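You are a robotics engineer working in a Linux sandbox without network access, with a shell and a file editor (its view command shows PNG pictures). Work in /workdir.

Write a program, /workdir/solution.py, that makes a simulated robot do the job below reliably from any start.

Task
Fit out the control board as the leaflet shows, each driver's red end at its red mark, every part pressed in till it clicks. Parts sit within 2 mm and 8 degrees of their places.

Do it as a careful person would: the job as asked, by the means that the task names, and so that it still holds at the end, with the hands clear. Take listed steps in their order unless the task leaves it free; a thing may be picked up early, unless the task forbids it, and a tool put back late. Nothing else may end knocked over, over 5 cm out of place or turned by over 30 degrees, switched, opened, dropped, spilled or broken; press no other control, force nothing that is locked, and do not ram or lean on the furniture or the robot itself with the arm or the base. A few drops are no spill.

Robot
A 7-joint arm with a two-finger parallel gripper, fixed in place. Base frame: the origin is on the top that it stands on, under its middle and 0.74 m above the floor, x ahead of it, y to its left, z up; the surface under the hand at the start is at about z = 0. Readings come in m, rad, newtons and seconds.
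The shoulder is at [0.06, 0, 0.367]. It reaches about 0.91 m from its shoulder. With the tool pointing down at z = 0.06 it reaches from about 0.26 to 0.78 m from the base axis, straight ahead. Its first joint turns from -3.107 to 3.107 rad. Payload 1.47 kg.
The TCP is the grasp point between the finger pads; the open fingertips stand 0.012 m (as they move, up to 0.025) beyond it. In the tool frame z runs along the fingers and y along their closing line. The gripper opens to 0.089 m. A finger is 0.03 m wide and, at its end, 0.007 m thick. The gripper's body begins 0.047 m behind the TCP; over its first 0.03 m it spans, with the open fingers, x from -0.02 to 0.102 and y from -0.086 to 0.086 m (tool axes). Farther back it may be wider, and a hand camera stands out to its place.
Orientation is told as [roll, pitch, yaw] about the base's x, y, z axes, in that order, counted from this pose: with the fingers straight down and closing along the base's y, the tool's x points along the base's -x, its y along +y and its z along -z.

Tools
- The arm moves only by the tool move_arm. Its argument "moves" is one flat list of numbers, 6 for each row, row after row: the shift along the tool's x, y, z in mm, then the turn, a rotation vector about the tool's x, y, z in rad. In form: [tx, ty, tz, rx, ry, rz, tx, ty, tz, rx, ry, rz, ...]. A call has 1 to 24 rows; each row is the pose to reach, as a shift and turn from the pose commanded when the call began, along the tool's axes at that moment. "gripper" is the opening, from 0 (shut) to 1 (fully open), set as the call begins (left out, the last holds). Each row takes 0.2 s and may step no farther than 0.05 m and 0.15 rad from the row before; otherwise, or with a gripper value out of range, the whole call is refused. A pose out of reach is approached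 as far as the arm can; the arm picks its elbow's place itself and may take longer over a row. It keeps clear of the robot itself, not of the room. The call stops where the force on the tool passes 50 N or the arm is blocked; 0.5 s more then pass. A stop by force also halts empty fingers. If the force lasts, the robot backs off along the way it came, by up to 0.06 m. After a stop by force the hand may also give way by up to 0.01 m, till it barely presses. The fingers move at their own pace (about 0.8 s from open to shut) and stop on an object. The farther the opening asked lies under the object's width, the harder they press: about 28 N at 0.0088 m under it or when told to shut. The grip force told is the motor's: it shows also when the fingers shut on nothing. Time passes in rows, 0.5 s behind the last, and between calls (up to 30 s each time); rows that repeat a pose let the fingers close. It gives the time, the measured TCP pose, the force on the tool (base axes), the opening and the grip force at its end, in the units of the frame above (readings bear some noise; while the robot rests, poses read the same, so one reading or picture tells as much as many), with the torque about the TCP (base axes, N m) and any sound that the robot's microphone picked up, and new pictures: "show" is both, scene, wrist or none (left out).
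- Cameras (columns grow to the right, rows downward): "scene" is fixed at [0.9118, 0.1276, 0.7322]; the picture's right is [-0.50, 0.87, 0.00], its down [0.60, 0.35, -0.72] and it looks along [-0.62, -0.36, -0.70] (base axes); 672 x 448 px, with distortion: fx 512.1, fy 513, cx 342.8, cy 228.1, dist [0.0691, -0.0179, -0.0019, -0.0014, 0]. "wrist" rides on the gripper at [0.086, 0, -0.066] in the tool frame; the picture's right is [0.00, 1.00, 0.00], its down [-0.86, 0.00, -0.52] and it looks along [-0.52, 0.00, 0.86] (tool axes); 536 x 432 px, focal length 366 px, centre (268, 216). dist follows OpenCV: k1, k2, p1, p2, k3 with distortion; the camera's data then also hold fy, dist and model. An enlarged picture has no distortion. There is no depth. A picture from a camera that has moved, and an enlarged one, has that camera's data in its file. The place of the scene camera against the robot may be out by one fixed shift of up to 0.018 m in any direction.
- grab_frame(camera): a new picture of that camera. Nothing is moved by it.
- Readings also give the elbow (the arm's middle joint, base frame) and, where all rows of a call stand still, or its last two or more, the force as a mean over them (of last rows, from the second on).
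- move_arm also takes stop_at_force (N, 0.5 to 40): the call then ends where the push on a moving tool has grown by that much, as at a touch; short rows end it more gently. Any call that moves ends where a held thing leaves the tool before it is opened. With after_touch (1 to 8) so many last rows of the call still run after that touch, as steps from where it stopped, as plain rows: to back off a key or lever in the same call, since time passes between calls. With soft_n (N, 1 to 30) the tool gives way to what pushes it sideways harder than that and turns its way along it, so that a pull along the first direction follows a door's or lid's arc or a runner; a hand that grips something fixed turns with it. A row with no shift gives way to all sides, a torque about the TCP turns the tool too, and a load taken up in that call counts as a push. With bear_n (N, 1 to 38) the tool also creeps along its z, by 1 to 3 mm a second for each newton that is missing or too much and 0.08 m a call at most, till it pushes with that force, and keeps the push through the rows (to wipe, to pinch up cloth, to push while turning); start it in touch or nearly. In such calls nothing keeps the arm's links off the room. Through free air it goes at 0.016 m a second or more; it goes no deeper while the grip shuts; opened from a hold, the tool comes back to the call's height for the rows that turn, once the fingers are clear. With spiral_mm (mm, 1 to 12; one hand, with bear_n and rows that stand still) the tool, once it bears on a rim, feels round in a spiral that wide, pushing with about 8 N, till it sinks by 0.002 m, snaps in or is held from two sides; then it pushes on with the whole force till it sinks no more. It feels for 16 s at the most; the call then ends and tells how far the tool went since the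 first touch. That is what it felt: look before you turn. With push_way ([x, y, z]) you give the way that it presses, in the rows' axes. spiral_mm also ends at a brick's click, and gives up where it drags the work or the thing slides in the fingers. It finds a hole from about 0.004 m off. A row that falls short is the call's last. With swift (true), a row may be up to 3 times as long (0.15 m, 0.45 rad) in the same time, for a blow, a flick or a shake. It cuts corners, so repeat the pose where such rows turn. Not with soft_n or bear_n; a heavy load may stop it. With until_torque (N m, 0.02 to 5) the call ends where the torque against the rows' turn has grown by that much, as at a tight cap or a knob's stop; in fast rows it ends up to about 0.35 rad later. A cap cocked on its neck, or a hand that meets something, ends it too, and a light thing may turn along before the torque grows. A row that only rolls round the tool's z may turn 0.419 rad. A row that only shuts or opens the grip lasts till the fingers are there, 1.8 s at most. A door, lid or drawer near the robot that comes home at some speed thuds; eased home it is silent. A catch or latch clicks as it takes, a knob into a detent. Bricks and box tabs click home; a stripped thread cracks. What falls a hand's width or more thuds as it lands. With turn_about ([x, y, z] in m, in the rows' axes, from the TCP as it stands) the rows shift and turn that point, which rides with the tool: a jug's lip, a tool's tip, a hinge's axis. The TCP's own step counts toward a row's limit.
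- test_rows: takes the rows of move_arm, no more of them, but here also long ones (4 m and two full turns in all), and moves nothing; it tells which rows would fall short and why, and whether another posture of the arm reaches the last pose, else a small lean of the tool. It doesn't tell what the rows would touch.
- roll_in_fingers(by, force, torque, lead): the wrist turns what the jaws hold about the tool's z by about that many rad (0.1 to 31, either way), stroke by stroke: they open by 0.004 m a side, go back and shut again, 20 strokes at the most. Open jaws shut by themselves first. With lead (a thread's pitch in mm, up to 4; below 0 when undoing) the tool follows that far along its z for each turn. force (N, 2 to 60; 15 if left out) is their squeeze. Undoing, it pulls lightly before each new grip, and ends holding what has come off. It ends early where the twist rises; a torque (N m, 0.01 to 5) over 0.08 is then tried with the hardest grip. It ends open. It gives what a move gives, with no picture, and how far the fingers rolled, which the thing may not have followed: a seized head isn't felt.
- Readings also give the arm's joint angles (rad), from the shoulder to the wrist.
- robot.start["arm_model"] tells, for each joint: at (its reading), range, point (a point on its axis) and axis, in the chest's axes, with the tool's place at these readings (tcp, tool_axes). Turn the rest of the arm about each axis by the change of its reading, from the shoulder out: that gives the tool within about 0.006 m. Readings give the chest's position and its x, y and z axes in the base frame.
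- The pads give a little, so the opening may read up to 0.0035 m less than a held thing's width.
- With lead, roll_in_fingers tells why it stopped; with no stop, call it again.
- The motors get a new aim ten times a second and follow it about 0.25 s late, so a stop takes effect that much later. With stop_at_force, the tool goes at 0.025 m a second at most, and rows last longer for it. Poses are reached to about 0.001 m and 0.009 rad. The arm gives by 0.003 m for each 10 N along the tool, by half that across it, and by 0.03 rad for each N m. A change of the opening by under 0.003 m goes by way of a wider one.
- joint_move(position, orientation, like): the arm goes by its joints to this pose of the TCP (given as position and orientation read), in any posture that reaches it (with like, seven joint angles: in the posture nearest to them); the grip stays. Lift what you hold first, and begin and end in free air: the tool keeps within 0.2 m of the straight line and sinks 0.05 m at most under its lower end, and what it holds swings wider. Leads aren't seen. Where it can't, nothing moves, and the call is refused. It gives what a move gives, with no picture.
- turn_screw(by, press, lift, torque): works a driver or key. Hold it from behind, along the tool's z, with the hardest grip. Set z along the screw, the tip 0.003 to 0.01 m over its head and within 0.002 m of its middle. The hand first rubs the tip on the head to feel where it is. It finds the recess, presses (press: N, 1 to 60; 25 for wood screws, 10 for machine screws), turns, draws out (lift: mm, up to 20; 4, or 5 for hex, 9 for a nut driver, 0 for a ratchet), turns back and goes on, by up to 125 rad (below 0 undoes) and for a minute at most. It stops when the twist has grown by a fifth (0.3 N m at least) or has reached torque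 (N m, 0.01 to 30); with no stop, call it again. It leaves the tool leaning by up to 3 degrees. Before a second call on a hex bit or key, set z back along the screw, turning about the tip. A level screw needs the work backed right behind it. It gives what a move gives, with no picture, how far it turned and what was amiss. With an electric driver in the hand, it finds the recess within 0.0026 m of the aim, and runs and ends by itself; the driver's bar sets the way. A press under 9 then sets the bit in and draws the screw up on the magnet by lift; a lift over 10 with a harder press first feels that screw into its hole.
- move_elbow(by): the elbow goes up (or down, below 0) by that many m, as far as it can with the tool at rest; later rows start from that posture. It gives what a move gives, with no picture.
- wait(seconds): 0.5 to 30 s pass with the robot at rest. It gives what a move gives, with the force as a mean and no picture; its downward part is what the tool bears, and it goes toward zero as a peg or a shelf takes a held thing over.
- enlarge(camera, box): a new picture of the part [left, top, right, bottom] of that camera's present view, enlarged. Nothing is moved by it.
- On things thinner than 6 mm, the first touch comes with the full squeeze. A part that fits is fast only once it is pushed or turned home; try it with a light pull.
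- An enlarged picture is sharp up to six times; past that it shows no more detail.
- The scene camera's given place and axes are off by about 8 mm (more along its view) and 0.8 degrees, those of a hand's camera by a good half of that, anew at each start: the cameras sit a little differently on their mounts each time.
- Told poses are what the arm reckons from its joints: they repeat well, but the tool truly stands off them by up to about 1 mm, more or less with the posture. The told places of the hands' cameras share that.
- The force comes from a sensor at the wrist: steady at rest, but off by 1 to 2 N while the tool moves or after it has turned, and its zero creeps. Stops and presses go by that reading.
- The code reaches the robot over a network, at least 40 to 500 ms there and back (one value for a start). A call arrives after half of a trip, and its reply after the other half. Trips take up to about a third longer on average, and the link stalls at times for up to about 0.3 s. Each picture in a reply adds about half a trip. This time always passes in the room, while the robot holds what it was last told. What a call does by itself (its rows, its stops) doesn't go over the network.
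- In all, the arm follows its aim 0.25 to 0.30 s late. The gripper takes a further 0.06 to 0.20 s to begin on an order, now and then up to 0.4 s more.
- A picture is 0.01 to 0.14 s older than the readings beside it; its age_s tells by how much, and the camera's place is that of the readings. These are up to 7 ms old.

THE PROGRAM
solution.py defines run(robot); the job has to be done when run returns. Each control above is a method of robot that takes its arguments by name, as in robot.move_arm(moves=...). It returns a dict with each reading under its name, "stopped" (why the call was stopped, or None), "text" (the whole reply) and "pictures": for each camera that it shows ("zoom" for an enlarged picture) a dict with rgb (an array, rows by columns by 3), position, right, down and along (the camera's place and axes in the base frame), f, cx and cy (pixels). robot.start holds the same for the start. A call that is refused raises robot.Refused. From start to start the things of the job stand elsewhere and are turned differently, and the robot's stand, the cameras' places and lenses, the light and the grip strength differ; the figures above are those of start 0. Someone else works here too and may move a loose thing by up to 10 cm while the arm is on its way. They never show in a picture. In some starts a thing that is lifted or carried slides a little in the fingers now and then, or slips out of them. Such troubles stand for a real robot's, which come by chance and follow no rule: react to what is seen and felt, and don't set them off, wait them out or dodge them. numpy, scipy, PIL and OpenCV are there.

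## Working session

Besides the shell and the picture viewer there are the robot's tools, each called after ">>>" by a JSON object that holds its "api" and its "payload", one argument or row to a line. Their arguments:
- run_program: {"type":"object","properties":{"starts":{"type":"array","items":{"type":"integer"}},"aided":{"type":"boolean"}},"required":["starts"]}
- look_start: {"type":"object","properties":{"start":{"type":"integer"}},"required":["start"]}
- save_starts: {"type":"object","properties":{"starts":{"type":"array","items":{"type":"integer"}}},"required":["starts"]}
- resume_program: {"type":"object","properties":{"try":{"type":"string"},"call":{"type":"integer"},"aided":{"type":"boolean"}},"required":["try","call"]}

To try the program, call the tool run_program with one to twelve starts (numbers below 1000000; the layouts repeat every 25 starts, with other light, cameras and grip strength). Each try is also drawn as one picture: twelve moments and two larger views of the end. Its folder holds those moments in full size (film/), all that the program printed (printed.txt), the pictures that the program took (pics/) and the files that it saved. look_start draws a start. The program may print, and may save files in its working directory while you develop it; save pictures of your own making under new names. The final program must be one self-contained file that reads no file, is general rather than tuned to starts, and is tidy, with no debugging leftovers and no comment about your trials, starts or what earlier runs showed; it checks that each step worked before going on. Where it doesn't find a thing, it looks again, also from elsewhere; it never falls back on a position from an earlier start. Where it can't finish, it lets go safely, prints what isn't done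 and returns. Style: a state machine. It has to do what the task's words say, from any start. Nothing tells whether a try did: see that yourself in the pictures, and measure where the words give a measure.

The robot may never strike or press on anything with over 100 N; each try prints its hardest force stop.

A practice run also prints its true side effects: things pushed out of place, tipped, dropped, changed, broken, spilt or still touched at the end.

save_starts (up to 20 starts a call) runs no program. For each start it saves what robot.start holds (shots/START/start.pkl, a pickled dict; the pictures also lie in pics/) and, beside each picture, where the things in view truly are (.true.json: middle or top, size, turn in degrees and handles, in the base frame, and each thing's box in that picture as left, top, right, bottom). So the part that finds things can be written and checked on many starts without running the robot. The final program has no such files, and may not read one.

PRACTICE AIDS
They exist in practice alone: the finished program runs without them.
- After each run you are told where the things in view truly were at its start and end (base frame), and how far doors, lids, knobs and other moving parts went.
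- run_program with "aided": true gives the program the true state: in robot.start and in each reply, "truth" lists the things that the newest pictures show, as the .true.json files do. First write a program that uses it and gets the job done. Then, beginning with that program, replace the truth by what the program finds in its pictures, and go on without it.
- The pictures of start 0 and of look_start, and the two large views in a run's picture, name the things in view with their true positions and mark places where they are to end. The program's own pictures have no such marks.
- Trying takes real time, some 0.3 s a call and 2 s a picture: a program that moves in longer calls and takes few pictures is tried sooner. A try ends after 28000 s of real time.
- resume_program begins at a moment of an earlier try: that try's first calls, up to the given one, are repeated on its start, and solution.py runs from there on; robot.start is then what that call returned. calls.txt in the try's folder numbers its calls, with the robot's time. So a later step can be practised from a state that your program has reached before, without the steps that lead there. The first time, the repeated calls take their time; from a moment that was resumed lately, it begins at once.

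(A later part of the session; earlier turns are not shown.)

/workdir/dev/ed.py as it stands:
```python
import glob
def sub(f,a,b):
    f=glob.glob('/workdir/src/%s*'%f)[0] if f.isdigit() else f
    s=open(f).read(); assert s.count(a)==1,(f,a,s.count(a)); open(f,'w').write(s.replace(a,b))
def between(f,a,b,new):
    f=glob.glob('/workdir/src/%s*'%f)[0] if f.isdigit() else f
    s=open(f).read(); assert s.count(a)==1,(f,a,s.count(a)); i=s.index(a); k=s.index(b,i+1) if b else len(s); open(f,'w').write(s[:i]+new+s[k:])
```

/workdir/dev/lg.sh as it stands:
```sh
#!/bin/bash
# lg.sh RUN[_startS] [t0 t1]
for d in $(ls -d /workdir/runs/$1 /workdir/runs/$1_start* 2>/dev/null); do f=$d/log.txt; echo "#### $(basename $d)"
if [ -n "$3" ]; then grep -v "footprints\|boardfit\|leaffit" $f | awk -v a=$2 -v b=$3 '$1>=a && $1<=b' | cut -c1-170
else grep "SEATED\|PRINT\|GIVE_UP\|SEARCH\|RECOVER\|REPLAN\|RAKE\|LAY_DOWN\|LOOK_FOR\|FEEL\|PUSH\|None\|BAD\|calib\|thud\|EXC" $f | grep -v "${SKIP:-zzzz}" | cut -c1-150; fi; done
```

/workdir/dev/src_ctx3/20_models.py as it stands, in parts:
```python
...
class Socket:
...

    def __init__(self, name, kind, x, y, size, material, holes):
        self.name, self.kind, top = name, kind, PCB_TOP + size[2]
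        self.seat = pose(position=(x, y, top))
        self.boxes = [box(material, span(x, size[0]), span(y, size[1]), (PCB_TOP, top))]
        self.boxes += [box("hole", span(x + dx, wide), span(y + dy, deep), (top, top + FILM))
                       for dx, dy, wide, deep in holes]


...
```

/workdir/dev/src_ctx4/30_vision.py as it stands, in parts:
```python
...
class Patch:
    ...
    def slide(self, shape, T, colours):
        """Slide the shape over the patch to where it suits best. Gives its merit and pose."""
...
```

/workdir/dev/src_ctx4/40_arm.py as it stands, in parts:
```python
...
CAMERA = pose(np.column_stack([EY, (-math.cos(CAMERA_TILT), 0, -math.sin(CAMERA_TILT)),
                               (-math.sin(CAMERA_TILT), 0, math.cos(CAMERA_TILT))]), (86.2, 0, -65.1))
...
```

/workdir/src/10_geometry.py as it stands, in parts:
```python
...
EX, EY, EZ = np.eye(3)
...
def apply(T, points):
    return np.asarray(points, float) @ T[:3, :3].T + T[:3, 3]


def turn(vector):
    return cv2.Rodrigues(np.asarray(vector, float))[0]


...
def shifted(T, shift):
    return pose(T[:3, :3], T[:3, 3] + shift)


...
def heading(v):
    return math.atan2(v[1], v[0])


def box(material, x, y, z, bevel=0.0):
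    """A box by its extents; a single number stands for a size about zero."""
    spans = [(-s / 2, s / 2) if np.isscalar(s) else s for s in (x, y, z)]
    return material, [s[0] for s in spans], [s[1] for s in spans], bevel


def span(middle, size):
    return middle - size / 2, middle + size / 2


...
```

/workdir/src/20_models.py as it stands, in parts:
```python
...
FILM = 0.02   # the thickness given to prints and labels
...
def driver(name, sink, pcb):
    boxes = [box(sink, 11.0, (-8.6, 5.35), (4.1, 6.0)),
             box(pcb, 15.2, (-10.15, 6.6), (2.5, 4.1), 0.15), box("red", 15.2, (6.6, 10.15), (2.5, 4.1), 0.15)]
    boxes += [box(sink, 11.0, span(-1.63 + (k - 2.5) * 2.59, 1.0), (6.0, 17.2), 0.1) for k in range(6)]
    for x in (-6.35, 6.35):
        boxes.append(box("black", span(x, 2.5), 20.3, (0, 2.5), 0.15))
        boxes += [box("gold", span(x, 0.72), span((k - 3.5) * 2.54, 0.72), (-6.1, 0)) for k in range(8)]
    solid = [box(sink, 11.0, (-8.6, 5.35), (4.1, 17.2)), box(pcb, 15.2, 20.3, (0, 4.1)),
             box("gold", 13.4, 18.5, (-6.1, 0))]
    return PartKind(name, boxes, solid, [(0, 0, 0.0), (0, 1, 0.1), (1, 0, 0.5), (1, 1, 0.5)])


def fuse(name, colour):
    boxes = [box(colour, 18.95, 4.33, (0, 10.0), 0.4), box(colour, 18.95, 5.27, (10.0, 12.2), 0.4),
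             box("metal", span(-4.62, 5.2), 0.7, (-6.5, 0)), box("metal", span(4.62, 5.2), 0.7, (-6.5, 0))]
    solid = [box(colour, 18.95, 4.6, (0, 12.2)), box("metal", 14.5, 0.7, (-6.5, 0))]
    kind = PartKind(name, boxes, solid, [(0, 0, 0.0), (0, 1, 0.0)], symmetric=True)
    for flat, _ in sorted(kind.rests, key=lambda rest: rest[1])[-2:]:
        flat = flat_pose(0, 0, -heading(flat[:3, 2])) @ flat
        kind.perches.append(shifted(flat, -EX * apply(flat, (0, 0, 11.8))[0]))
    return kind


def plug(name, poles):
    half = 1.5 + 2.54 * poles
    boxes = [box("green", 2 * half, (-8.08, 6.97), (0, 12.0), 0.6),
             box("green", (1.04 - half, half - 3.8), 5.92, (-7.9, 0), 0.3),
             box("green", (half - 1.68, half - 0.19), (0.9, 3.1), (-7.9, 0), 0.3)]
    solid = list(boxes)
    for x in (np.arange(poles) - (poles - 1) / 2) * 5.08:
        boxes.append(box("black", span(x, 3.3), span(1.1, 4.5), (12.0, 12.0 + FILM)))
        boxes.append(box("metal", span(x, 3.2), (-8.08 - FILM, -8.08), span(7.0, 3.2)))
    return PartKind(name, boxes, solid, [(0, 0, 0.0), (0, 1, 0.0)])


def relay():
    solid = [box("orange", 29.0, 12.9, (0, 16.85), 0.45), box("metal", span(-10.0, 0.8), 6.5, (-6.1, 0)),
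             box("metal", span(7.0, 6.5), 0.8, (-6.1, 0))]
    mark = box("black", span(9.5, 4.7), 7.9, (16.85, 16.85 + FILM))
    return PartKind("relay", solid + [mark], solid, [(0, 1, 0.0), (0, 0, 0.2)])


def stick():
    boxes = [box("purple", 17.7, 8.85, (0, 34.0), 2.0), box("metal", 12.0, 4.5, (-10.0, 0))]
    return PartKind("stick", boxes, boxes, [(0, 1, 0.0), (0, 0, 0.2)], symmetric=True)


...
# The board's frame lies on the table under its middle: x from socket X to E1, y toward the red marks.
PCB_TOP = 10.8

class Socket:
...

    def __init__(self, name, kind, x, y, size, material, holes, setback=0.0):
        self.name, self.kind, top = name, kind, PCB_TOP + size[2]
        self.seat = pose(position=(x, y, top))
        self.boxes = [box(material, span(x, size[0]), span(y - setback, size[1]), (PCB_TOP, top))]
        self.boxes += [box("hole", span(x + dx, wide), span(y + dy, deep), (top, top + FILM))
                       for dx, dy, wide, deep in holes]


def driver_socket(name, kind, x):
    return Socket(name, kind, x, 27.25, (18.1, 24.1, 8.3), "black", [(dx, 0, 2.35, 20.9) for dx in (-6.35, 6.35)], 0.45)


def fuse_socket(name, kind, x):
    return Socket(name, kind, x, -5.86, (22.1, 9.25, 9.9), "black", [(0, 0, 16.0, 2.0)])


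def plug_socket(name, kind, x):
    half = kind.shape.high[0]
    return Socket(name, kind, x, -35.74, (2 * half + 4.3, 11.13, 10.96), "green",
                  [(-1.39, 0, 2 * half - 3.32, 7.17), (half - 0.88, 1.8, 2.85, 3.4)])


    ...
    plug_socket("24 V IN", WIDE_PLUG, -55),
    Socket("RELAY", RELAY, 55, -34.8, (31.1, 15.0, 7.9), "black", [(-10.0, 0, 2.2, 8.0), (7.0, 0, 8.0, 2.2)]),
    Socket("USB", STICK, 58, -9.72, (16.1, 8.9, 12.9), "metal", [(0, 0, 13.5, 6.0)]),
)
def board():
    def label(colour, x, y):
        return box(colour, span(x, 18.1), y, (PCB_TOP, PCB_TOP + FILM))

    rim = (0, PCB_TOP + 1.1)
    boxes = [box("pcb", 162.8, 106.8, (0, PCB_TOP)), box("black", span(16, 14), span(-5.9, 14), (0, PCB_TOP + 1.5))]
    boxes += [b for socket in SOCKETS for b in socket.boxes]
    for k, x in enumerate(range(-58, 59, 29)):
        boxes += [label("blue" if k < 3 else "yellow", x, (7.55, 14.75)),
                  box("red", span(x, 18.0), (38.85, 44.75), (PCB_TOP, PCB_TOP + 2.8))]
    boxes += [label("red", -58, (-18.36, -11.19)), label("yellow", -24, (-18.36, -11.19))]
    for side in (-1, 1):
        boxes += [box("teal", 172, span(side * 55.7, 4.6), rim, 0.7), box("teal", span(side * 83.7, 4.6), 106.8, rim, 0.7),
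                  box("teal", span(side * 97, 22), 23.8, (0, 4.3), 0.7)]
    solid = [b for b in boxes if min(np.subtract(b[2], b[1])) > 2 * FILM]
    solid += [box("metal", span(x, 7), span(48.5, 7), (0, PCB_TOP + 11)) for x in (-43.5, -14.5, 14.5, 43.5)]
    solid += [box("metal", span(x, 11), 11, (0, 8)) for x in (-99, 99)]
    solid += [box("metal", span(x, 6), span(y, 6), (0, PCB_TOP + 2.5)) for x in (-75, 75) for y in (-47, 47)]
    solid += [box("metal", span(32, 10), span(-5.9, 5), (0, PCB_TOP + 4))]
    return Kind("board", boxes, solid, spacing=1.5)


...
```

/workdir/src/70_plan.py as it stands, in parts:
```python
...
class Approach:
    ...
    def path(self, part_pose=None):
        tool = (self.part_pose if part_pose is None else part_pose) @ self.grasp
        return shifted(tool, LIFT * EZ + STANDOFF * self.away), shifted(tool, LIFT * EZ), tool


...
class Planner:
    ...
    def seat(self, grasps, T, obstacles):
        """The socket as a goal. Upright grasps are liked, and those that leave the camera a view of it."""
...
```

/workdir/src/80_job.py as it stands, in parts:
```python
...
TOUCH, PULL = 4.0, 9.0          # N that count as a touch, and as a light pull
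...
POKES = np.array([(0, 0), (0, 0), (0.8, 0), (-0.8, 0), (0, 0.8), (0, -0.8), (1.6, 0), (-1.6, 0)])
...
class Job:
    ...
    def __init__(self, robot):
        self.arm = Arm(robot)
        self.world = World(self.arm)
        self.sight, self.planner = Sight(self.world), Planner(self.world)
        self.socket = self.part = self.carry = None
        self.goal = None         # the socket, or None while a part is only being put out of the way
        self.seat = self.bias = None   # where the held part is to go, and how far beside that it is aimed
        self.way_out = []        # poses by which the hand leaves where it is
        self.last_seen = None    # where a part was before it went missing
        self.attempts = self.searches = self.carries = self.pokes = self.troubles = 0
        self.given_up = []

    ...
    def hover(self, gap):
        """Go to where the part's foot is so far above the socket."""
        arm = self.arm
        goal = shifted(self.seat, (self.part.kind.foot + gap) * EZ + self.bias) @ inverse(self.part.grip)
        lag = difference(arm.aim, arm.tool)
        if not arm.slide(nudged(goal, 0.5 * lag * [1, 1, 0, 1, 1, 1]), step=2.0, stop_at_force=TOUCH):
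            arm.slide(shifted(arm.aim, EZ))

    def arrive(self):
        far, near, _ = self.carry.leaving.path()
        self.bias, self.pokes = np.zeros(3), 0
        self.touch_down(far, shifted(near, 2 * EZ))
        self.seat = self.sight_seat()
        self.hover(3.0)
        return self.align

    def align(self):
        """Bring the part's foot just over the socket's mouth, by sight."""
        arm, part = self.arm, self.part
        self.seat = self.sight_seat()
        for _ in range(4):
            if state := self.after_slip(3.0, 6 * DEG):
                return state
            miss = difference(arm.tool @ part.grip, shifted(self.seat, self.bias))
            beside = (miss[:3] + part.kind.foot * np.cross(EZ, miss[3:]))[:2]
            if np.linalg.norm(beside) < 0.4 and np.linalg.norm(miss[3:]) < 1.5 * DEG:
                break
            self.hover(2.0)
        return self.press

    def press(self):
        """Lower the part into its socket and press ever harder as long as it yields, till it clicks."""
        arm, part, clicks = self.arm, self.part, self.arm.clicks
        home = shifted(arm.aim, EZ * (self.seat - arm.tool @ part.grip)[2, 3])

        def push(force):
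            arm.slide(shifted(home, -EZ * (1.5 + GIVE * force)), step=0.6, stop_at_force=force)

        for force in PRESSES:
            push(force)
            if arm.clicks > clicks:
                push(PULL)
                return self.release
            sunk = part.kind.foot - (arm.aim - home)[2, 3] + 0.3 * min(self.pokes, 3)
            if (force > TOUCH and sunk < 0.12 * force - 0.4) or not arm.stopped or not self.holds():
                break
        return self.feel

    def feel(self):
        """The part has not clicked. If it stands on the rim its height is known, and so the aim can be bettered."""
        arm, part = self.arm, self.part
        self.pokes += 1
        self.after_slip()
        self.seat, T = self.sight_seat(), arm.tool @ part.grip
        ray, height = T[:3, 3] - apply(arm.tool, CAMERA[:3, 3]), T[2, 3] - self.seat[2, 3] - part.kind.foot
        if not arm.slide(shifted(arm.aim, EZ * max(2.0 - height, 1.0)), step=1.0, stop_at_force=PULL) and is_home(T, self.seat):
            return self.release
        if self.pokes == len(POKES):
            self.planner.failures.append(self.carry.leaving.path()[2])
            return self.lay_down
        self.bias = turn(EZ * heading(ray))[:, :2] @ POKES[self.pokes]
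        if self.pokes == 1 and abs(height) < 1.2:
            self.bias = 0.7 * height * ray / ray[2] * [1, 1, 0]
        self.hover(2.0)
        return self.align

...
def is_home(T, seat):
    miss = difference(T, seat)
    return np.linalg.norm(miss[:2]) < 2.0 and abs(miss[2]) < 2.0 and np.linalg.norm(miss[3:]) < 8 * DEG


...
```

View /workdir/tmp/f_stick.png

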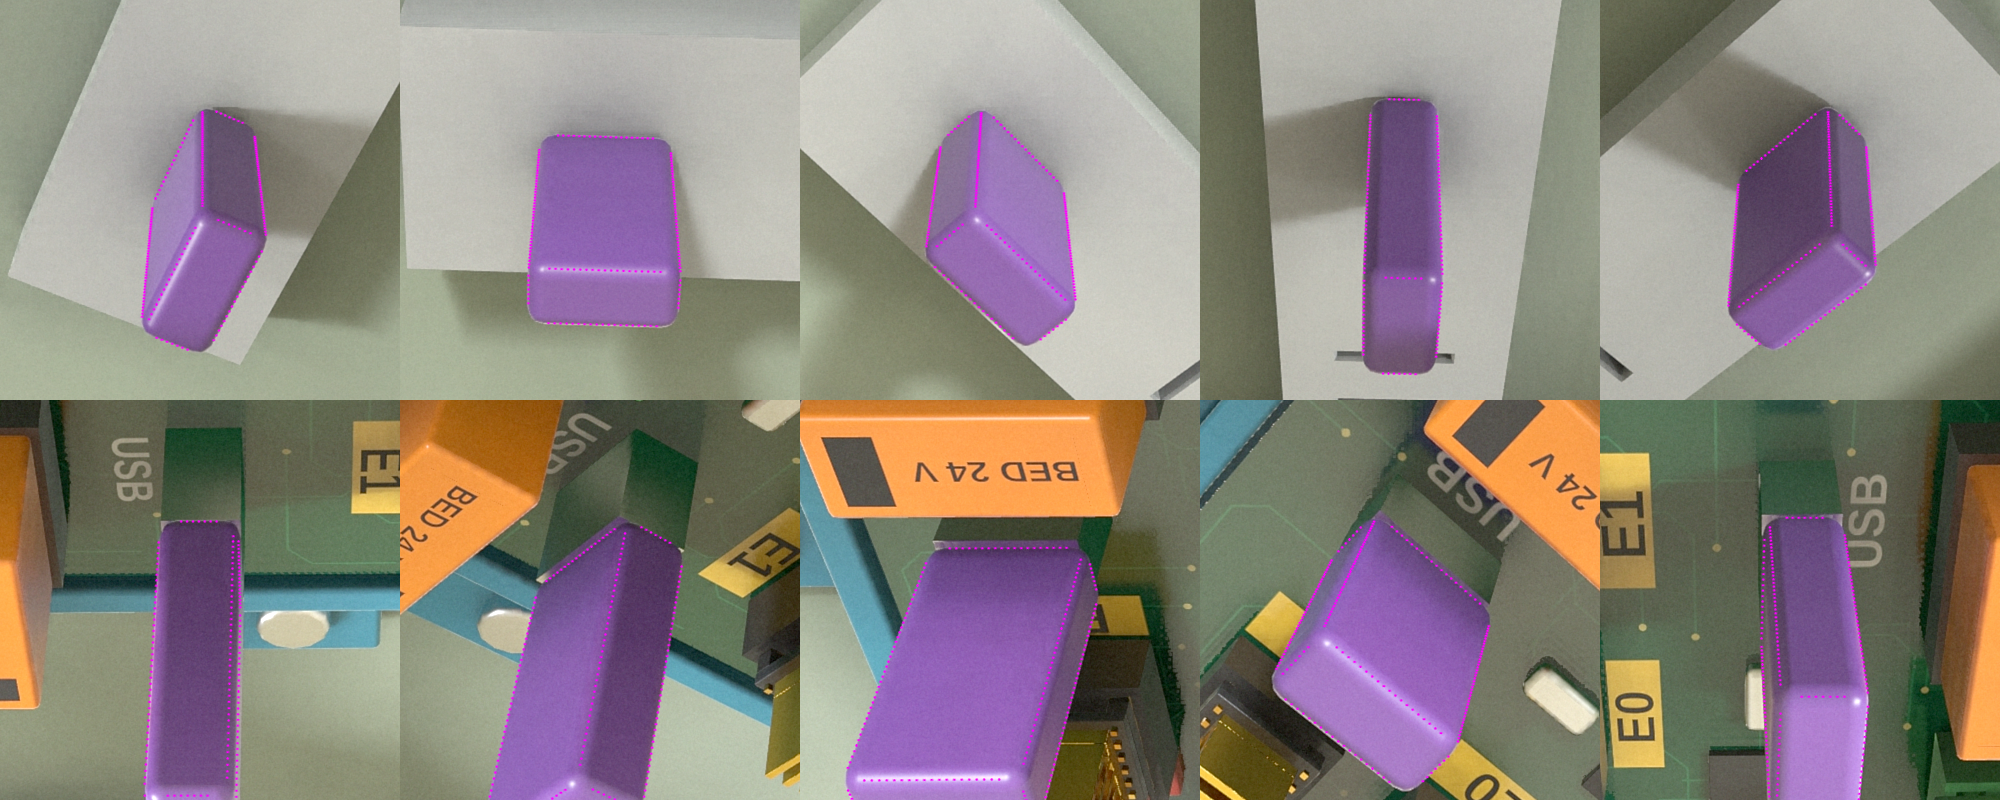

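```bash
cd /workdir; export OMP_NUM_THREADS=1 OPENBLAS_NUM_THREADS=1; cat > tmp/e.py <<'E'
exec(open('/workdir/dev/ed.py').read())
sub('20','box(sink, 11.0, (-8.6, 5.35), (4.1, 6.0))','box(sink, 11.0, (-8.6, 5.35), (4.1, 6.25))')
sub('20','box(pcb, 15.2, (-10.15, 6.6), (2.5, 4.1), 0.15), box("red", 15.2, (6.6, 10.15), (2.5, 4.1), 0.15)','box(pcb, 15.25, (-10.2, 6.6), (2.45, 4.1), 0.15), box("red", 15.25, (6.6, 10.2), (2.45, 4.1), 0.15)')
sub('20','2.59, 1.0), (6.0, 17.2), 0.1)','2.6, 1.06), (6.25, 17.0), 0.1)')
sub('20','span(x, 2.5), 20.3, (0, 2.5), 0.15)','span(x, 2.5), 20.4, (0, 2.45), 0.15)')
sub('20','(4.1, 17.2))','(4.1, 17.0))')
sub('20','box(colour, 18.95, 4.33, (0, 10.0), 0.4), box(colour, 18.95, 5.27, (10.0, 12.2), 0.4)','box(colour, 19.0, 4.05, (0, 10.3), 0.48), box(colour, 19.08, 5.29, (10.3, 12.3), 0.48)')
sub('20','span(-4.62, 5.2)','span(-4.64, 5.24)'); sub('20','span(4.62, 5.2)','span(4.64, 5.24)')
sub('20','box(colour, 18.95, 4.6, (0, 12.2))','box(colour, 19.0, 4.6, (0, 12.3))')
sub('20','(-8.08, 6.97), (0, 12.0), 0.6)','(-8.0, 7.06), (0, 12.1), 0.55)')
sub('20','span(1.1, 4.5), (12.0, 12.0 + FILM)','span(1.24, 4.5), (12.1, 12.1 + FILM)')
sub('20','span(x, 3.2), (-8.08 - FILM, -8.08), span(7.0, 3.2)','span(x, 3.35), (-8.0 - FILM, -8.0), span(7.05, 3.48)')
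sub('20','box("orange", 29.0, 12.9, (0, 16.85), 0.45)','box("orange", 29.05, 13.1, (0, 17.3), 1.0)')
sub('20','span(9.5, 4.7), 7.9, (16.85, 16.85 + FILM)','span(9.58, 4.74), 8.9, (17.3, 17.3 + FILM)')
sub('20','box("purple", 17.7, 8.85, (0, 34.0), 2.0)','box("purple", 17.85, 8.8, (0, 33.8), 1.86)')
sub('20','PCB_TOP = 10.8','PCB_TOP = 11.15')
sub('20',', holes, setback=0.0):',', holes):'); sub('20','span(y - setback, size[1])','span(y, size[1])')
sub('20','x, 27.25, (18.1, 24.1, 8.3), "black", [(dx, 0, 2.35, 20.9) for dx in (-6.35, 6.35)], 0.45)','x, 27, (18.07, 23.25, 8.36), "black", [(dx, 0, 2.35, 19.8) for dx in (-6.35, 6.35)])')
sub('20','x, -5.86, (22.1, 9.25, 9.9), "black", [(0, 0, 16.0, 2.0)]','x, -6, (22.07, 9.09, 9.86), "black", [(0, 0, 16.0, 2.27)]')
sub('20','x, -35.74, (2 * half + 4.3, 11.13, 10.96)','x, -36, (2 * half + 4.27, 11.1, 10.93)')
sub('20','[(-1.39, 0, 2 * half - 3.32, 7.17), (half - 0.88, 1.8, 2.85, 3.4)]','[(-1.41, 0, 2 * half - 3.29, 7.38), (half - 0.91, 2.0, 2.9, 3.85)]')
sub('20','55, -34.8, (31.1, 15.0, 7.9), "black", [(-10.0, 0, 2.2, 8.0), (7.0, 0, 8.0, 2.2)]','55, -35, (31.05, 15.07, 7.92), "black", [(-10, 0, 2.3, 8.4), (7, 0, 8.4, 2.3)]')
sub('20','58, -9.72, (16.1, 8.9, 12.9)','58, -10, (16.06, 8.9, 12.9)')
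sub('20','rim = (0, PCB_TOP + 1.1)','rim = (0.3, PCB_TOP + 1.65)')
sub('20','box("pcb", 162.8, 106.8, (0, PCB_TOP)), box("black", span(16, 14), span(-5.9, 14), (0, PCB_TOP + 1.5))','box("pcb", 162, 106, (0.3, PCB_TOP)), box("black", span(16, 14), span(-6, 14), (0.3, PCB_TOP + 1.35))')
sub('20','(7.55, 14.75)','(7.37, 14.48)'); sub('20','(38.85, 44.75), (PCB_TOP, PCB_TOP + 2.8)','(38.68, 44.56), (PCB_TOP, PCB_TOP + 2.7)')
sub('20','label("red", -58, (-18.36, -11.19)), label("yellow", -24, (-18.36, -11.19))','label("red", -58, (-18.57, -11.46)), label("yellow", -24, (-18.57, -11.46))')
between('20','        boxes += [box("teal", 172','    solid = [b for b in boxes if min','''        boxes += [box("teal", 171.9, span(side * 55.48, 4.95), rim, 0.5), box("teal", span(side * 83.47, 4.95), 106, rim, 0.5),
                  box("teal", span(side * 97, 22), 23.85, (0.3, 4.65), 0.5)]
''')
sub('80',"        self.seat = self.bias = None   # where the held part is to go, and how far beside that it is aimed","        self.seat = self.bias = None   # where the held part is to go, and how far beside that it is aimed\n        self.misjudged = 0.0     # by how much the held part has been felt to be lower than it is seen")
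sub('80',"self.bias, self.pokes = np.zeros(3), 0","self.bias, self.misjudged, self.pokes = np.zeros(3), 0.0, 0")
sub('80',"EZ * (self.seat - arm.tool @ part.grip)[2, 3])","EZ * ((self.seat - arm.tool @ part.grip)[2, 3] + self.misjudged))")
sub('80',"(arm.aim - home)[2, 3] + 0.3 * min(self.pokes, 3)","(arm.aim - home)[2, 3]")
between('80',"        ray, height = T[:3, 3]","        self.hover(2.0)\n        return self.align\n\n    def release",'''        ray, height = T[:3, 3] - apply(arm.tool, CAMERA[:3, 3]), T[2, 3] - self.seat[2, 3] - part.kind.foot
        if -1.5 < height < 3:
            self.misjudged = 0.8 * height
        lifted = arm.slide(shifted(arm.aim, EZ * max(2 + self.misjudged - height, 1)), step=1.0, stop_at_force=PULL)
        if not lifted and is_home(T, self.seat):
            return self.release
        if self.pokes == len(POKES):
            self.planner.failures.append(self.carry.leaving.path()[2])
            return self.lay_down
        self.bias = self.misjudged * ray / ray[2] + turn(EZ * heading(ray))[:, :2] @ POKES[self.pokes]
''')
E
python3 tmp/e.py; dev/lg.sh 018_start11 0 110 | grep "id \|scan" | cut -c1-140; dev/lg.sh 018_start11 395 402;  dev/lg.sh 018_start8 246 470 | grep -v "board here\|PRESS" | cut -c1-150
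```

```text
   22   #3 id relay mid [ 372.2 -467.3   11.5] yaw -123 tilt 0 q 0.84 s 0.77 (free 0.86 0.81 low -2.4) rest d 418 2.0s
   25   #4 id wide plug mid [ 296.2 -206.5    9.9] yaw 126 tilt 0 q 0.94 s 0.95 (free 0.94 0.95 low -1.1) rest d 391 2.2s
   27   #5 id narrow plug mid [ 497.2 -238.4   10. ] yaw -91 tilt 0 q 0.91 s 0.89 (free 0.91 0.89 low -1.3) rest d 443 2.4s
   31   #6 id extruder driver mid [ 220.2 -114.    11.6] yaw -153 tilt 0 q 0.89 s 0.83 (free 0.90 0.85 low -0.9) rest d 431 3.5s
   33   #7 id yellow fuse mid [ 519.  -183.2    2.3] yaw -162 tilt 87 q 0.88 s 0.83 (free 0.87 0.81 low 3.8) rest d 471 2.6s
   33 #8 scan: loose 5 racks 2 strays 0
   41   #9 id STRAY relay mid [149.1 282.3  12.8] yaw -67 tilt 89 q 0.52 s 0.34 (free 0.52 0.34 low -2.9) FREE d 516 5.0s
   46   #10 id STRAY axis driver mid [ 60.5 157.4  15.2] yaw 116 tilt 121 q 0.45 s 0.28 (free 0.45 0.28 low 1.0) FREE d 539 5.7s
   48   #11 id stick mid [279.2  28.8  27. ] yaw 131 tilt 0 q 0.75 s 0.74 (free 0.75 0.74 low 5.7) rest d 359 1.8s
   50   #12 id extruder driver mid [283.1 151.5  11.6] yaw 44 tilt 0 q 0.88 s 0.82 (free 0.89 0.85 low -1.1) rest d 380 1.6s
   52   #13 id axis driver mid [265.3 -47.7  11.6] yaw 77 tilt 0 q 0.90 s 0.88 (free 0.92 0.89 low 0.1) rest d 385 1.7s
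   54   #14 id axis driver mid [248.4 132.9  11.6] yaw 93 tilt 0 q 0.88 s 0.83 (free 0.89 0.85 low -0.4) rest d 396 1.8s
   55   #15 id axis driver mid [228.3 229.3  11.6] yaw -147 tilt 0 q 0.87 s 0.85 (free 0.90 0.88 low -2.0) rest d 441 1.6s
   55 #16 scan: loose 10 racks 4 strays 4
   60   #17 id narrow plug mid [ 559.  -309.8   10. ] yaw 149 tilt 0 q 0.87 s 0.90 (free 0.87 0.92 low -0.2) rest d 387 1.8s
   62   #18 id red fuse mid [ 653.9 -393.2    2.3] yaw -67 tilt 87 q 0.88 s 0.88 (free 0.87 0.84 low 3.2) rest d 404 2.4s
   62 #19 scan: loose 12 racks 5 strays 4
   64 #20 scan: loose 12 racks 5 strays 4
   71   #21 id STRAY axis driver mid [ 70.1 145.2  10.6] yaw -90 tilt 150 q 0.59 s 0.49 (free 0.59 0.49 low -3.3) FREE d 669 5.0s
   72 #22 scan: loose 12 racks 5 strays 4
   76   #23 id axis driver mid [249.5 133.5  11.6] yaw 92 tilt 0 q 0.85 s 0.93 (free 0.86 0.93 low -1.0) rest d 571 1.6s
   76 #24 scan: loose 12 racks 5 strays 4
   84   #25 id STRAY axis driver mid [ 58.5 156.2   7.3] yaw 104 tilt 99 q 0.45 s 0.16 (free 0.45 0.17 low 3.3) rest d 448 5.4s
   84 #26 scan: loose 12 racks 5 strays 8
#### 018_start11
  396    ! t532 [ 440.1 -164.9   51.8] F [-0.1 -0.2 -1.4] heard: snap stopped in row 19: force
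  396    PRESS 4 at [-0.56 -0.25 0.28 | -0.2 -0.2 0.2] w 14.1
  397    PRESS 9.0 at [-0.56 -0.19 0.28 | -0.1 -0.2 0.2] w 14.1
  397 CLICK E1 cam -1 [-0.56 -0.19 0.28 | -0.1 -0.2 0.2] pokes 0
  397 == RELEASE E1 t534
  399   refit #98 q 0.79 s 0.76 [0.05 -0.04 0.69 | 0.2 0.4 0.4]
  400   #99 board here [-0.32 0.20 -0.20 | -0.2 0.1 0.0]
  400 SEATED E1 pokes 0 carries 1 [0.44 0.09 0.89 | 0.1 0.5 0.4] True
  400 == SEARCH 20 A t538
  402 #100 scan: loose 6 racks 5 strays 13
#### 018_start8
  247   refit #40 q 0.91 s 0.87 [-0.16 0.33 0.54 | -0.1 -0.4 0.1]
  248 SEATED X pokes 0 carries 1 [-0.12 -0.18 0.71 | 0.6 0.0 0.1] True
  248 == INSPECT Y t336
  251   #42 id stick mid [414.5 316.8  26.9] yaw -90 tilt 0 q 0.75 s 0.78 (free 0.76 0.79 low 4.9) rest d 186 0.8s
  252   #43 id axis driver mid [414.8 368.5  20.4] yaw -90 tilt 0 q 0.87 s 0.80 (free 0.90 0.85 low 7.8) rest d 178 1.1s
  252 #44 scan: loose 11 racks 7 strays 11
  253   plan axis driver w13.9 slant 0>0 final True to [298. 259.  19.] grip [ 0.   1.6 31.9] 0.7s
  253 == REACH Y t340
  254   refit #45 q 0.90 s 0.87 [0.07 -0.03 -0.61 | -0.8 0.4 -0.1]
  256   refit #46 q 0.87 s 0.85 [0.19 -0.05 -0.44 | -0.2 -0.2 0.0]
  257    fingers 0.0 -> 14.0 F [-0.1 -0.2  0. ]
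  259 == BRING Y t356
  259   grip #47 q 0.90 s 0.90  change [0.30 0.85 -0.42 | -0.2 0.4 0.1] w 14.0 
  262   grip #49 q 0.90 s 0.88  change [0.07 0.07 2.13 | 0.2 0.2 0.1] w 14.0 
  262 == REPLAN Y t358
  262   plan axis driver w13.9 slant -1>0 final True to [298. 259.  19.] grip [ 0.1  1.8 33.9] 0.4s
  262 == BRING Y t358
  263   grip #50 q 0.89 s 0.87  change [-0.13 -0.09 -0.12 | -0.0 -0.1 -0.0] w 14.0 
  264   grip #51 q 0.89 s 0.87  change [0.01 -0.01 -0.00 | 0.0 0.1 0.1] w 14.0 
  267    ! t365 [295.5 260.1  65.8] F [-2.1  0.   6.2] stopped in row 5: force
  268 == ALIGN Y t365
  268 PRINT Trouble: the part has slipped out of the fingers.
  268 == RECOVER Y t365
  270 == LOOK_FOR_IT Y t369
  276   #54 id axis driver mid [300.6 258.4  23.8] yaw -91 tilt 29 q 0.70 s 0.62 (free 0.70 0.62 low 9.2) FREE d 315 3.9s
  276 #55 scan: loose 11 racks 7 strays 11
  276 == INSPECT Y t372
  281   #56 id STRAY axis driver mid [298.5 256.4  21.3] yaw -94 tilt 29 q 0.69 s 0.54 (free 0.69 0.54 low 6.5) FREE d 180 3.3s
  287   #57 id STRAY axis driver mid [298.3 256.4  22.1] yaw -96 tilt 14 q 0.65 s 0.48 (free 0.65 0.48 low 8.0) FREE d 181 5.3s
  287 #58 scan: loose 10 racks 7 strays 13
  293   #59 id STRAY axis driver mid [299.3 256.8  15.5] yaw 8 tilt 56 q 0.58 s 0.37 (free 0.58 0.37 low 1.6) FREE d 181 3.5s
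  297   #60 id STRAY axis driver mid [304.1 257.7  17.7] yaw -1 tilt 75 q 0.55 s 0.57 (free 0.55 0.57 low 3.7) FREE d 179 4.3s
  297 #61 scan: loose 10 racks 7 strays 13
  304   #62 id axis driver mid [298.6 262.8  20.6] yaw -89 tilt 33 q 0.74 s 0.63 (free 0.74 0.63 low 5.5) FREE d 242 3.2s
  304 #63 scan: loose 11 racks 7 strays 11
  304   plan axis driver None 0.5s
  304 == RAKE Y t400
  305 PRINT Trouble: cannot reshape array of size 0 into shape (0,14,newaxis,3).
  305 EXC Traceback (most recent call last):
  305 == RECOVER Y t400
  306 == INSPECT Y t405
  310   #64 id STRAY axis driver mid [299.2 261.8  22.4] yaw -88 tilt 32 q 0.73 s 0.60 (free 0.73 0.60 low 7.3) FREE d 174 2.7s
  314   #65 id STRAY axis driver mid [298.  263.6  19.9] yaw -89 tilt 28 q 0.66 s 0.53 (free 0.66 0.53 low 5.1) FREE d 178 4.1s
  314 #66 scan: loose 10 racks 7 strays 13
  320   #67 id STRAY axis driver mid [301.9 258.6  27.1] yaw -88 tilt 37 q 0.73 s 0.53 (free 0.73 0.53 low 11.7) FREE d 234 3.1s
  320 #68 scan: loose 10 racks 7 strays 12
  323   #69 id axis driver mid [303.2 259.3  30.5] yaw -90 tilt 85 q 0.73 s 0.65 (free 0.73 0.65 low 19.8) FREE d 171 1.0s
  323 #70 scan: loose 11 racks 7 strays 11
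  324   plan axis driver w11.0 slant 20>8 final False to [ 90. 412.  11.] grip [22.9  0.  23.3] 1.3s
  324 == REACH Y t422
  327   refit #71 q 0.63 s 0.33 [1.12 -0.10 0.85 | 0.4 -0.1 -0.8]
  327 == INSPECT Y t430
  333   #72 id axis driver mid [299.3 258.5  23.9] yaw -89 tilt 36 q 0.76 s 0.64 (free 0.76 0.64 low 8.8) FREE d 183 4.6s
  334 #73 scan: loose 11 racks 7 strays 11
  336   plan axis driver w11.0 slant 6>30 final False to [ 90. 406.   6.] grip [ 6.7  0.  36.3] 2.2s
  336 == REACH Y t433
  339   refit #74 q 0.85 s 0.82 [2.40 0.91 4.24 | -1.9 -2.2 -0.2]
  339 == INSPECT Y t442
  341   #75 id STRAY axis driver mid [297.  259.2  26.9] yaw 90 tilt 6 q 0.75 s 0.51 (free 0.75 0.51 low 14.4) FREE d 177 1.0s
  346   #76 id axis driver mid [302.8 259.2  28.9] yaw -90 tilt 34 q 0.75 s 0.65 (free 0.75 0.65 low 14.1) FREE d 170 5.1s
  346 #77 scan: loose 11 racks 7 strays 12
  349   plan axis driver w13.9 slant 34>0 final False to [ 466. -150.    6.] grip [ 0.   1.6 34.3] 2.2s
  349 == REACH Y t446
  353   refit #78 q 0.79 s 0.86 [-0.69 0.21 0.56 | -0.4 -3.7 -0.4]
  354    ! t461 [281.3 260.   58.7] F [-1.2  0.7  0.8] stopped in row 11: force
  354 PRINT Trouble: the hand met something on its way.
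  354 == RECOVER Y t462
  355 == INSPECT Y t465
  361   #79 id axis driver mid [301.2 259.6  28.5] yaw -90 tilt 51 q 0.78 s 0.69 (free 0.78 0.69 low 14.0) FREE d 176 3.7s
  361 #80 scan: loose 11 racks 7 strays 11
  363   plan axis driver w11.0 slant 32>14 final False to [ 90. 399.  11.] grip [-23.8   0.   27.2] 1.4s
  363 == REACH Y t470
  366   refit #81 q 0.90 s 0.86 [0.64 -0.44 1.00 | 0.1 0.3 -0.8]
  368   refit #82 q 0.88 s 0.89 [0.13 -0.01 0.05 | 0.0 -0.0 -0.1]
  369    fingers 0.0 -> 11.2 F [-0.2  0.   0.3]
  371 == BRING Y t491
  373   grip #84 q 0.42 s 0.50 BAD change [0.00 0.00 0.00 | 0.0 0.0 0.0] w 6.8 
  373 == LAY_DOWN Y t491
  373    ! t492 [301.  258.3 111.4] F [ 0.  -0.9  0.6] stopped: the held thing left the tool; the commanded pose is now the measured one
  373 PRINT Trouble: the arm did not get through (the held thing left the tool; the commanded pose is now the measured one).
  373 == RECOVER Y t492
  373 == LOOK_FOR_IT Y t493
  378   #85 id STRAY extruder driver mid [297.8 255.1  33.6] yaw 91 tilt 176 q 0.00 s 0.34 (free 0.00 0.34 low 21.4) FREE d 293 2.7s
  378 #86 scan: loose 10 racks 7 strays 12
  378 == INSPECT Y t497
  381   #87 id axis driver mid [400.4 491.8  11.5] yaw -105 tilt 0 q 0.90 s 0.88 (free 0.92 0.91 low -0.8) rest d 178 1.1s
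  381 #88 scan: loose 10 racks 7 strays 12
  382   plan axis driver w13.9 slant 0>0 final True to [298. 259.  19.] grip [ 0.  -1.6 35.8] 0.7s
  382 == REACH Y t502
  386   refit #89 q 0.91 s 0.87 [0.40 0.24 -0.50 | 0.7 -0.1 -0.1]
  387   refit #90 q 0.00 s 0.11 [-0.10 0.23 0.21 | 0.0 0.1 0.0]
  387 PRINT Trouble: the part is no longer between the fingers.
  387 == RECOVER Y t516
  388 == INSPECT Y t519
  391   #91 id axis driver mid [329.3 492.4  11.5] yaw -106 tilt 0 q 0.87 s 0.84 (free 0.92 0.92 low -1.4) rest d 192 1.4s
  391 #92 scan: loose 10 racks 7 strays 12
  391 == INSPECT Y t522
  394   #93 id axis driver mid [328.8 492.4  11.5] yaw -105 tilt 0 q 0.82 s 0.88 (free 0.83 0.90 low -1.0) rest d 178 1.3s
  394 #94 scan: loose 10 racks 7 strays 12
  395   plan axis driver w13.9 slant 0>0 final True to [298. 259.  19.] grip [ 0.   1.6 35.8] 0.8s
  395 == REACH Y t525
  398   refit #95 q 0.89 s 0.87 [-0.09 0.51 -0.69 | -0.5 0.3 0.0]
  399   refit #96 q 0.88 s 0.87 [-0.16 -0.25 -0.05 | -0.2 -0.1 0.1]
  400    fingers 0.0 -> 14.0 F [-0.1  0.2  0.5]
  402 == BRING Y t543
  403   grip #97 q 0.89 s 0.89  change [-0.07 0.91 0.24 | -0.5 0.1 0.1] w 14.0 
  404   grip #98 q 0.88 s 0.86  change [0.03 0.01 -0.05 | 0.1 -0.2 0.0] w 14.0 
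  407 == ALIGN Y t549
  409   grip #101 q 0.89 s 0.86  change [-0.03 0.00 -0.03 | -0.1 -0.3 0.1] w 14.0 OFF [0.43 0.04 9.12 | 0.1 -0.4 -0.1]
  410   grip #102 q 0.89 s 0.86  change [-0.14 0.01 0.15 | -0.0 -0.0 -0.1] w 14.0 OFF [0.14 0.28 8.14 | 0.1 0.2 0.1]
  422 == FEEL Y t571
  423   grip #103 q 0.66 s 0.63  change [-0.04 -0.27 -1.00 | 1.1 2.1 0.5] w 14.0 OFF [-4.30 0.58 1.20 | -0.7 2.5 -0.1]
  426    ! t575 [295.8 263.5  56.1] F [-0.4  0.4  1.8] stopped in row 3: force
  427 == ALIGN Y t576
  430   grip #107 q 0.88 s 0.84  change [-3.18 -0.07 -0.40 | 0.4 -14.5 0.0] w 14.0 OFF [-0.94 0.15 3.05 | -1.1 -12.2 -0.3]
  430 == REPLAN Y t576
  432   plan axis driver w13.9 slant -1>13 final False to [ 466. -149.    6.] grip [-4.1  1.5 34.7] 1.8s
  432 == BRING Y t579
  434   grip #108 q 0.92 s 0.88  change [-0.08 0.02 0.12 | -0.0 0.1 -0.2] w 14.0 
  438   grip #109 q 0.91 s 0.89  change [-0.12 0.01 0.06 | -0.1 -0.1 0.0] w 14.0 
  438 == SET_DOWN Y t587
  440    ! t592 [ 469.1 -150.6   40.3] F [ 0.1 -0.1  0.2] stopped in row 9: force
  441 == INSPECT Y t596
  444   #110 id axis driver mid [ 465.6 -149.    11.6] yaw 0 tilt 0 q 0.89 s 0.90 (free 0.91 0.91 low -0.5) rest d 178 1.1s
  444 #111 scan: loose 10 racks 7 strays 12
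  445   plan axis driver w13.9 slant 0>0 final True to [298. 259.  19.] grip [ 0.   1.6 35.8] 0.6s
  445 == REACH Y t598
  447   refit #112 q 0.91 s 0.88 [0.15 0.12 -0.38 | -0.0 -0.8 -0.0]
  448   refit #113 q 0.88 s 0.86 [0.24 -0.00 -0.43 | 0.1 -0.1 0.1]
  449    fingers 0.0 -> 14.0 F [0.2 0.1 0.2]
  451 == BRING Y t612
  451   grip #114 q 0.91 s 0.90  change [-0.12 -0.08 -0.10 | 0.0 0.3 0.2] w 14.0 
  455   grip #115 q 0.89 s 0.88  change [-0.04 -0.02 0.06 | 0.0 -0.0 0.0] w 14.0 
  458 == ALIGN Y t623
  460   grip #118 q 0.90 s 0.89  change [-0.23 0.01 0.24 | -0.1 -0.3 0.1] w 14.0 OFF [0.06 0.54 9.00 | -0.0 -0.3 0.0]
  461   grip #119 q 0.89 s 0.88  change [0.04 -0.00 -0.04 | 0.0 0.2 -0.0] w 14.0 OFF [0.32 0.52 8.04 | -0.1 -0.1 0.0]
  462   grip #120 q 0.89 s 0.88  change [0.02 0.00 -0.01 | -0.0 0.1 -0.0] w 14.0 OFF [-0.13 0.60 8.02 | 0.2 0.3 -0.0]
  463   grip #121 q 0.88 s 0.87  change [-0.04 0.00 0.04 | -0.0 -0.0 0.0] w 14.0 OFF [0.02 0.44 8.00 | -0.1 -0.1 -0.0]
  465    ! t631 [295.4 259.5  55. ] F [ 0.4  0.8 -2.7] heard: snap stopped in row 17: force
  466 CLICK Y cam -179 [0.44 -0.24 0.28 | -0.1 -0.2 0.0] pokes 0
  466 == RELEASE Y t634
  468   refit #122 q 0.87 s 0.83 [-0.04 0.40 0.71 | -0.4 0.3 0.1]
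  469 SEATED Y pokes 0 carries 4 [-0.42 0.00 0.91 | -0.3 -0.5 0.1] True
  469 == SEARCH Z t637
```

```bash
cd /workdir; wc -l src/*.py dev/hooks*.py; cat build.sh; ls runs | tail -8
```

```text
   196 src/10_geometry.py
   237 src/20_models.py
   330 src/30_vision.py
   159 src/40_arm.py
   111 src/50_world.py
   364 src/60_sight.py
   288 src/70_plan.py
   433 src/80_job.py
    75 dev/hooks.py
    58 dev/hooks2.py
  2251 total
#!/bin/bash
# usage: build.sh [extra dev file appended]
cat src/*.py $1 > solution.py; python3 -m py_compile solution.py && wc -l solution.py
014_start1
015_start1
016_start1
017_start1
017_start15
018_start11
018_start3
018_start8
```

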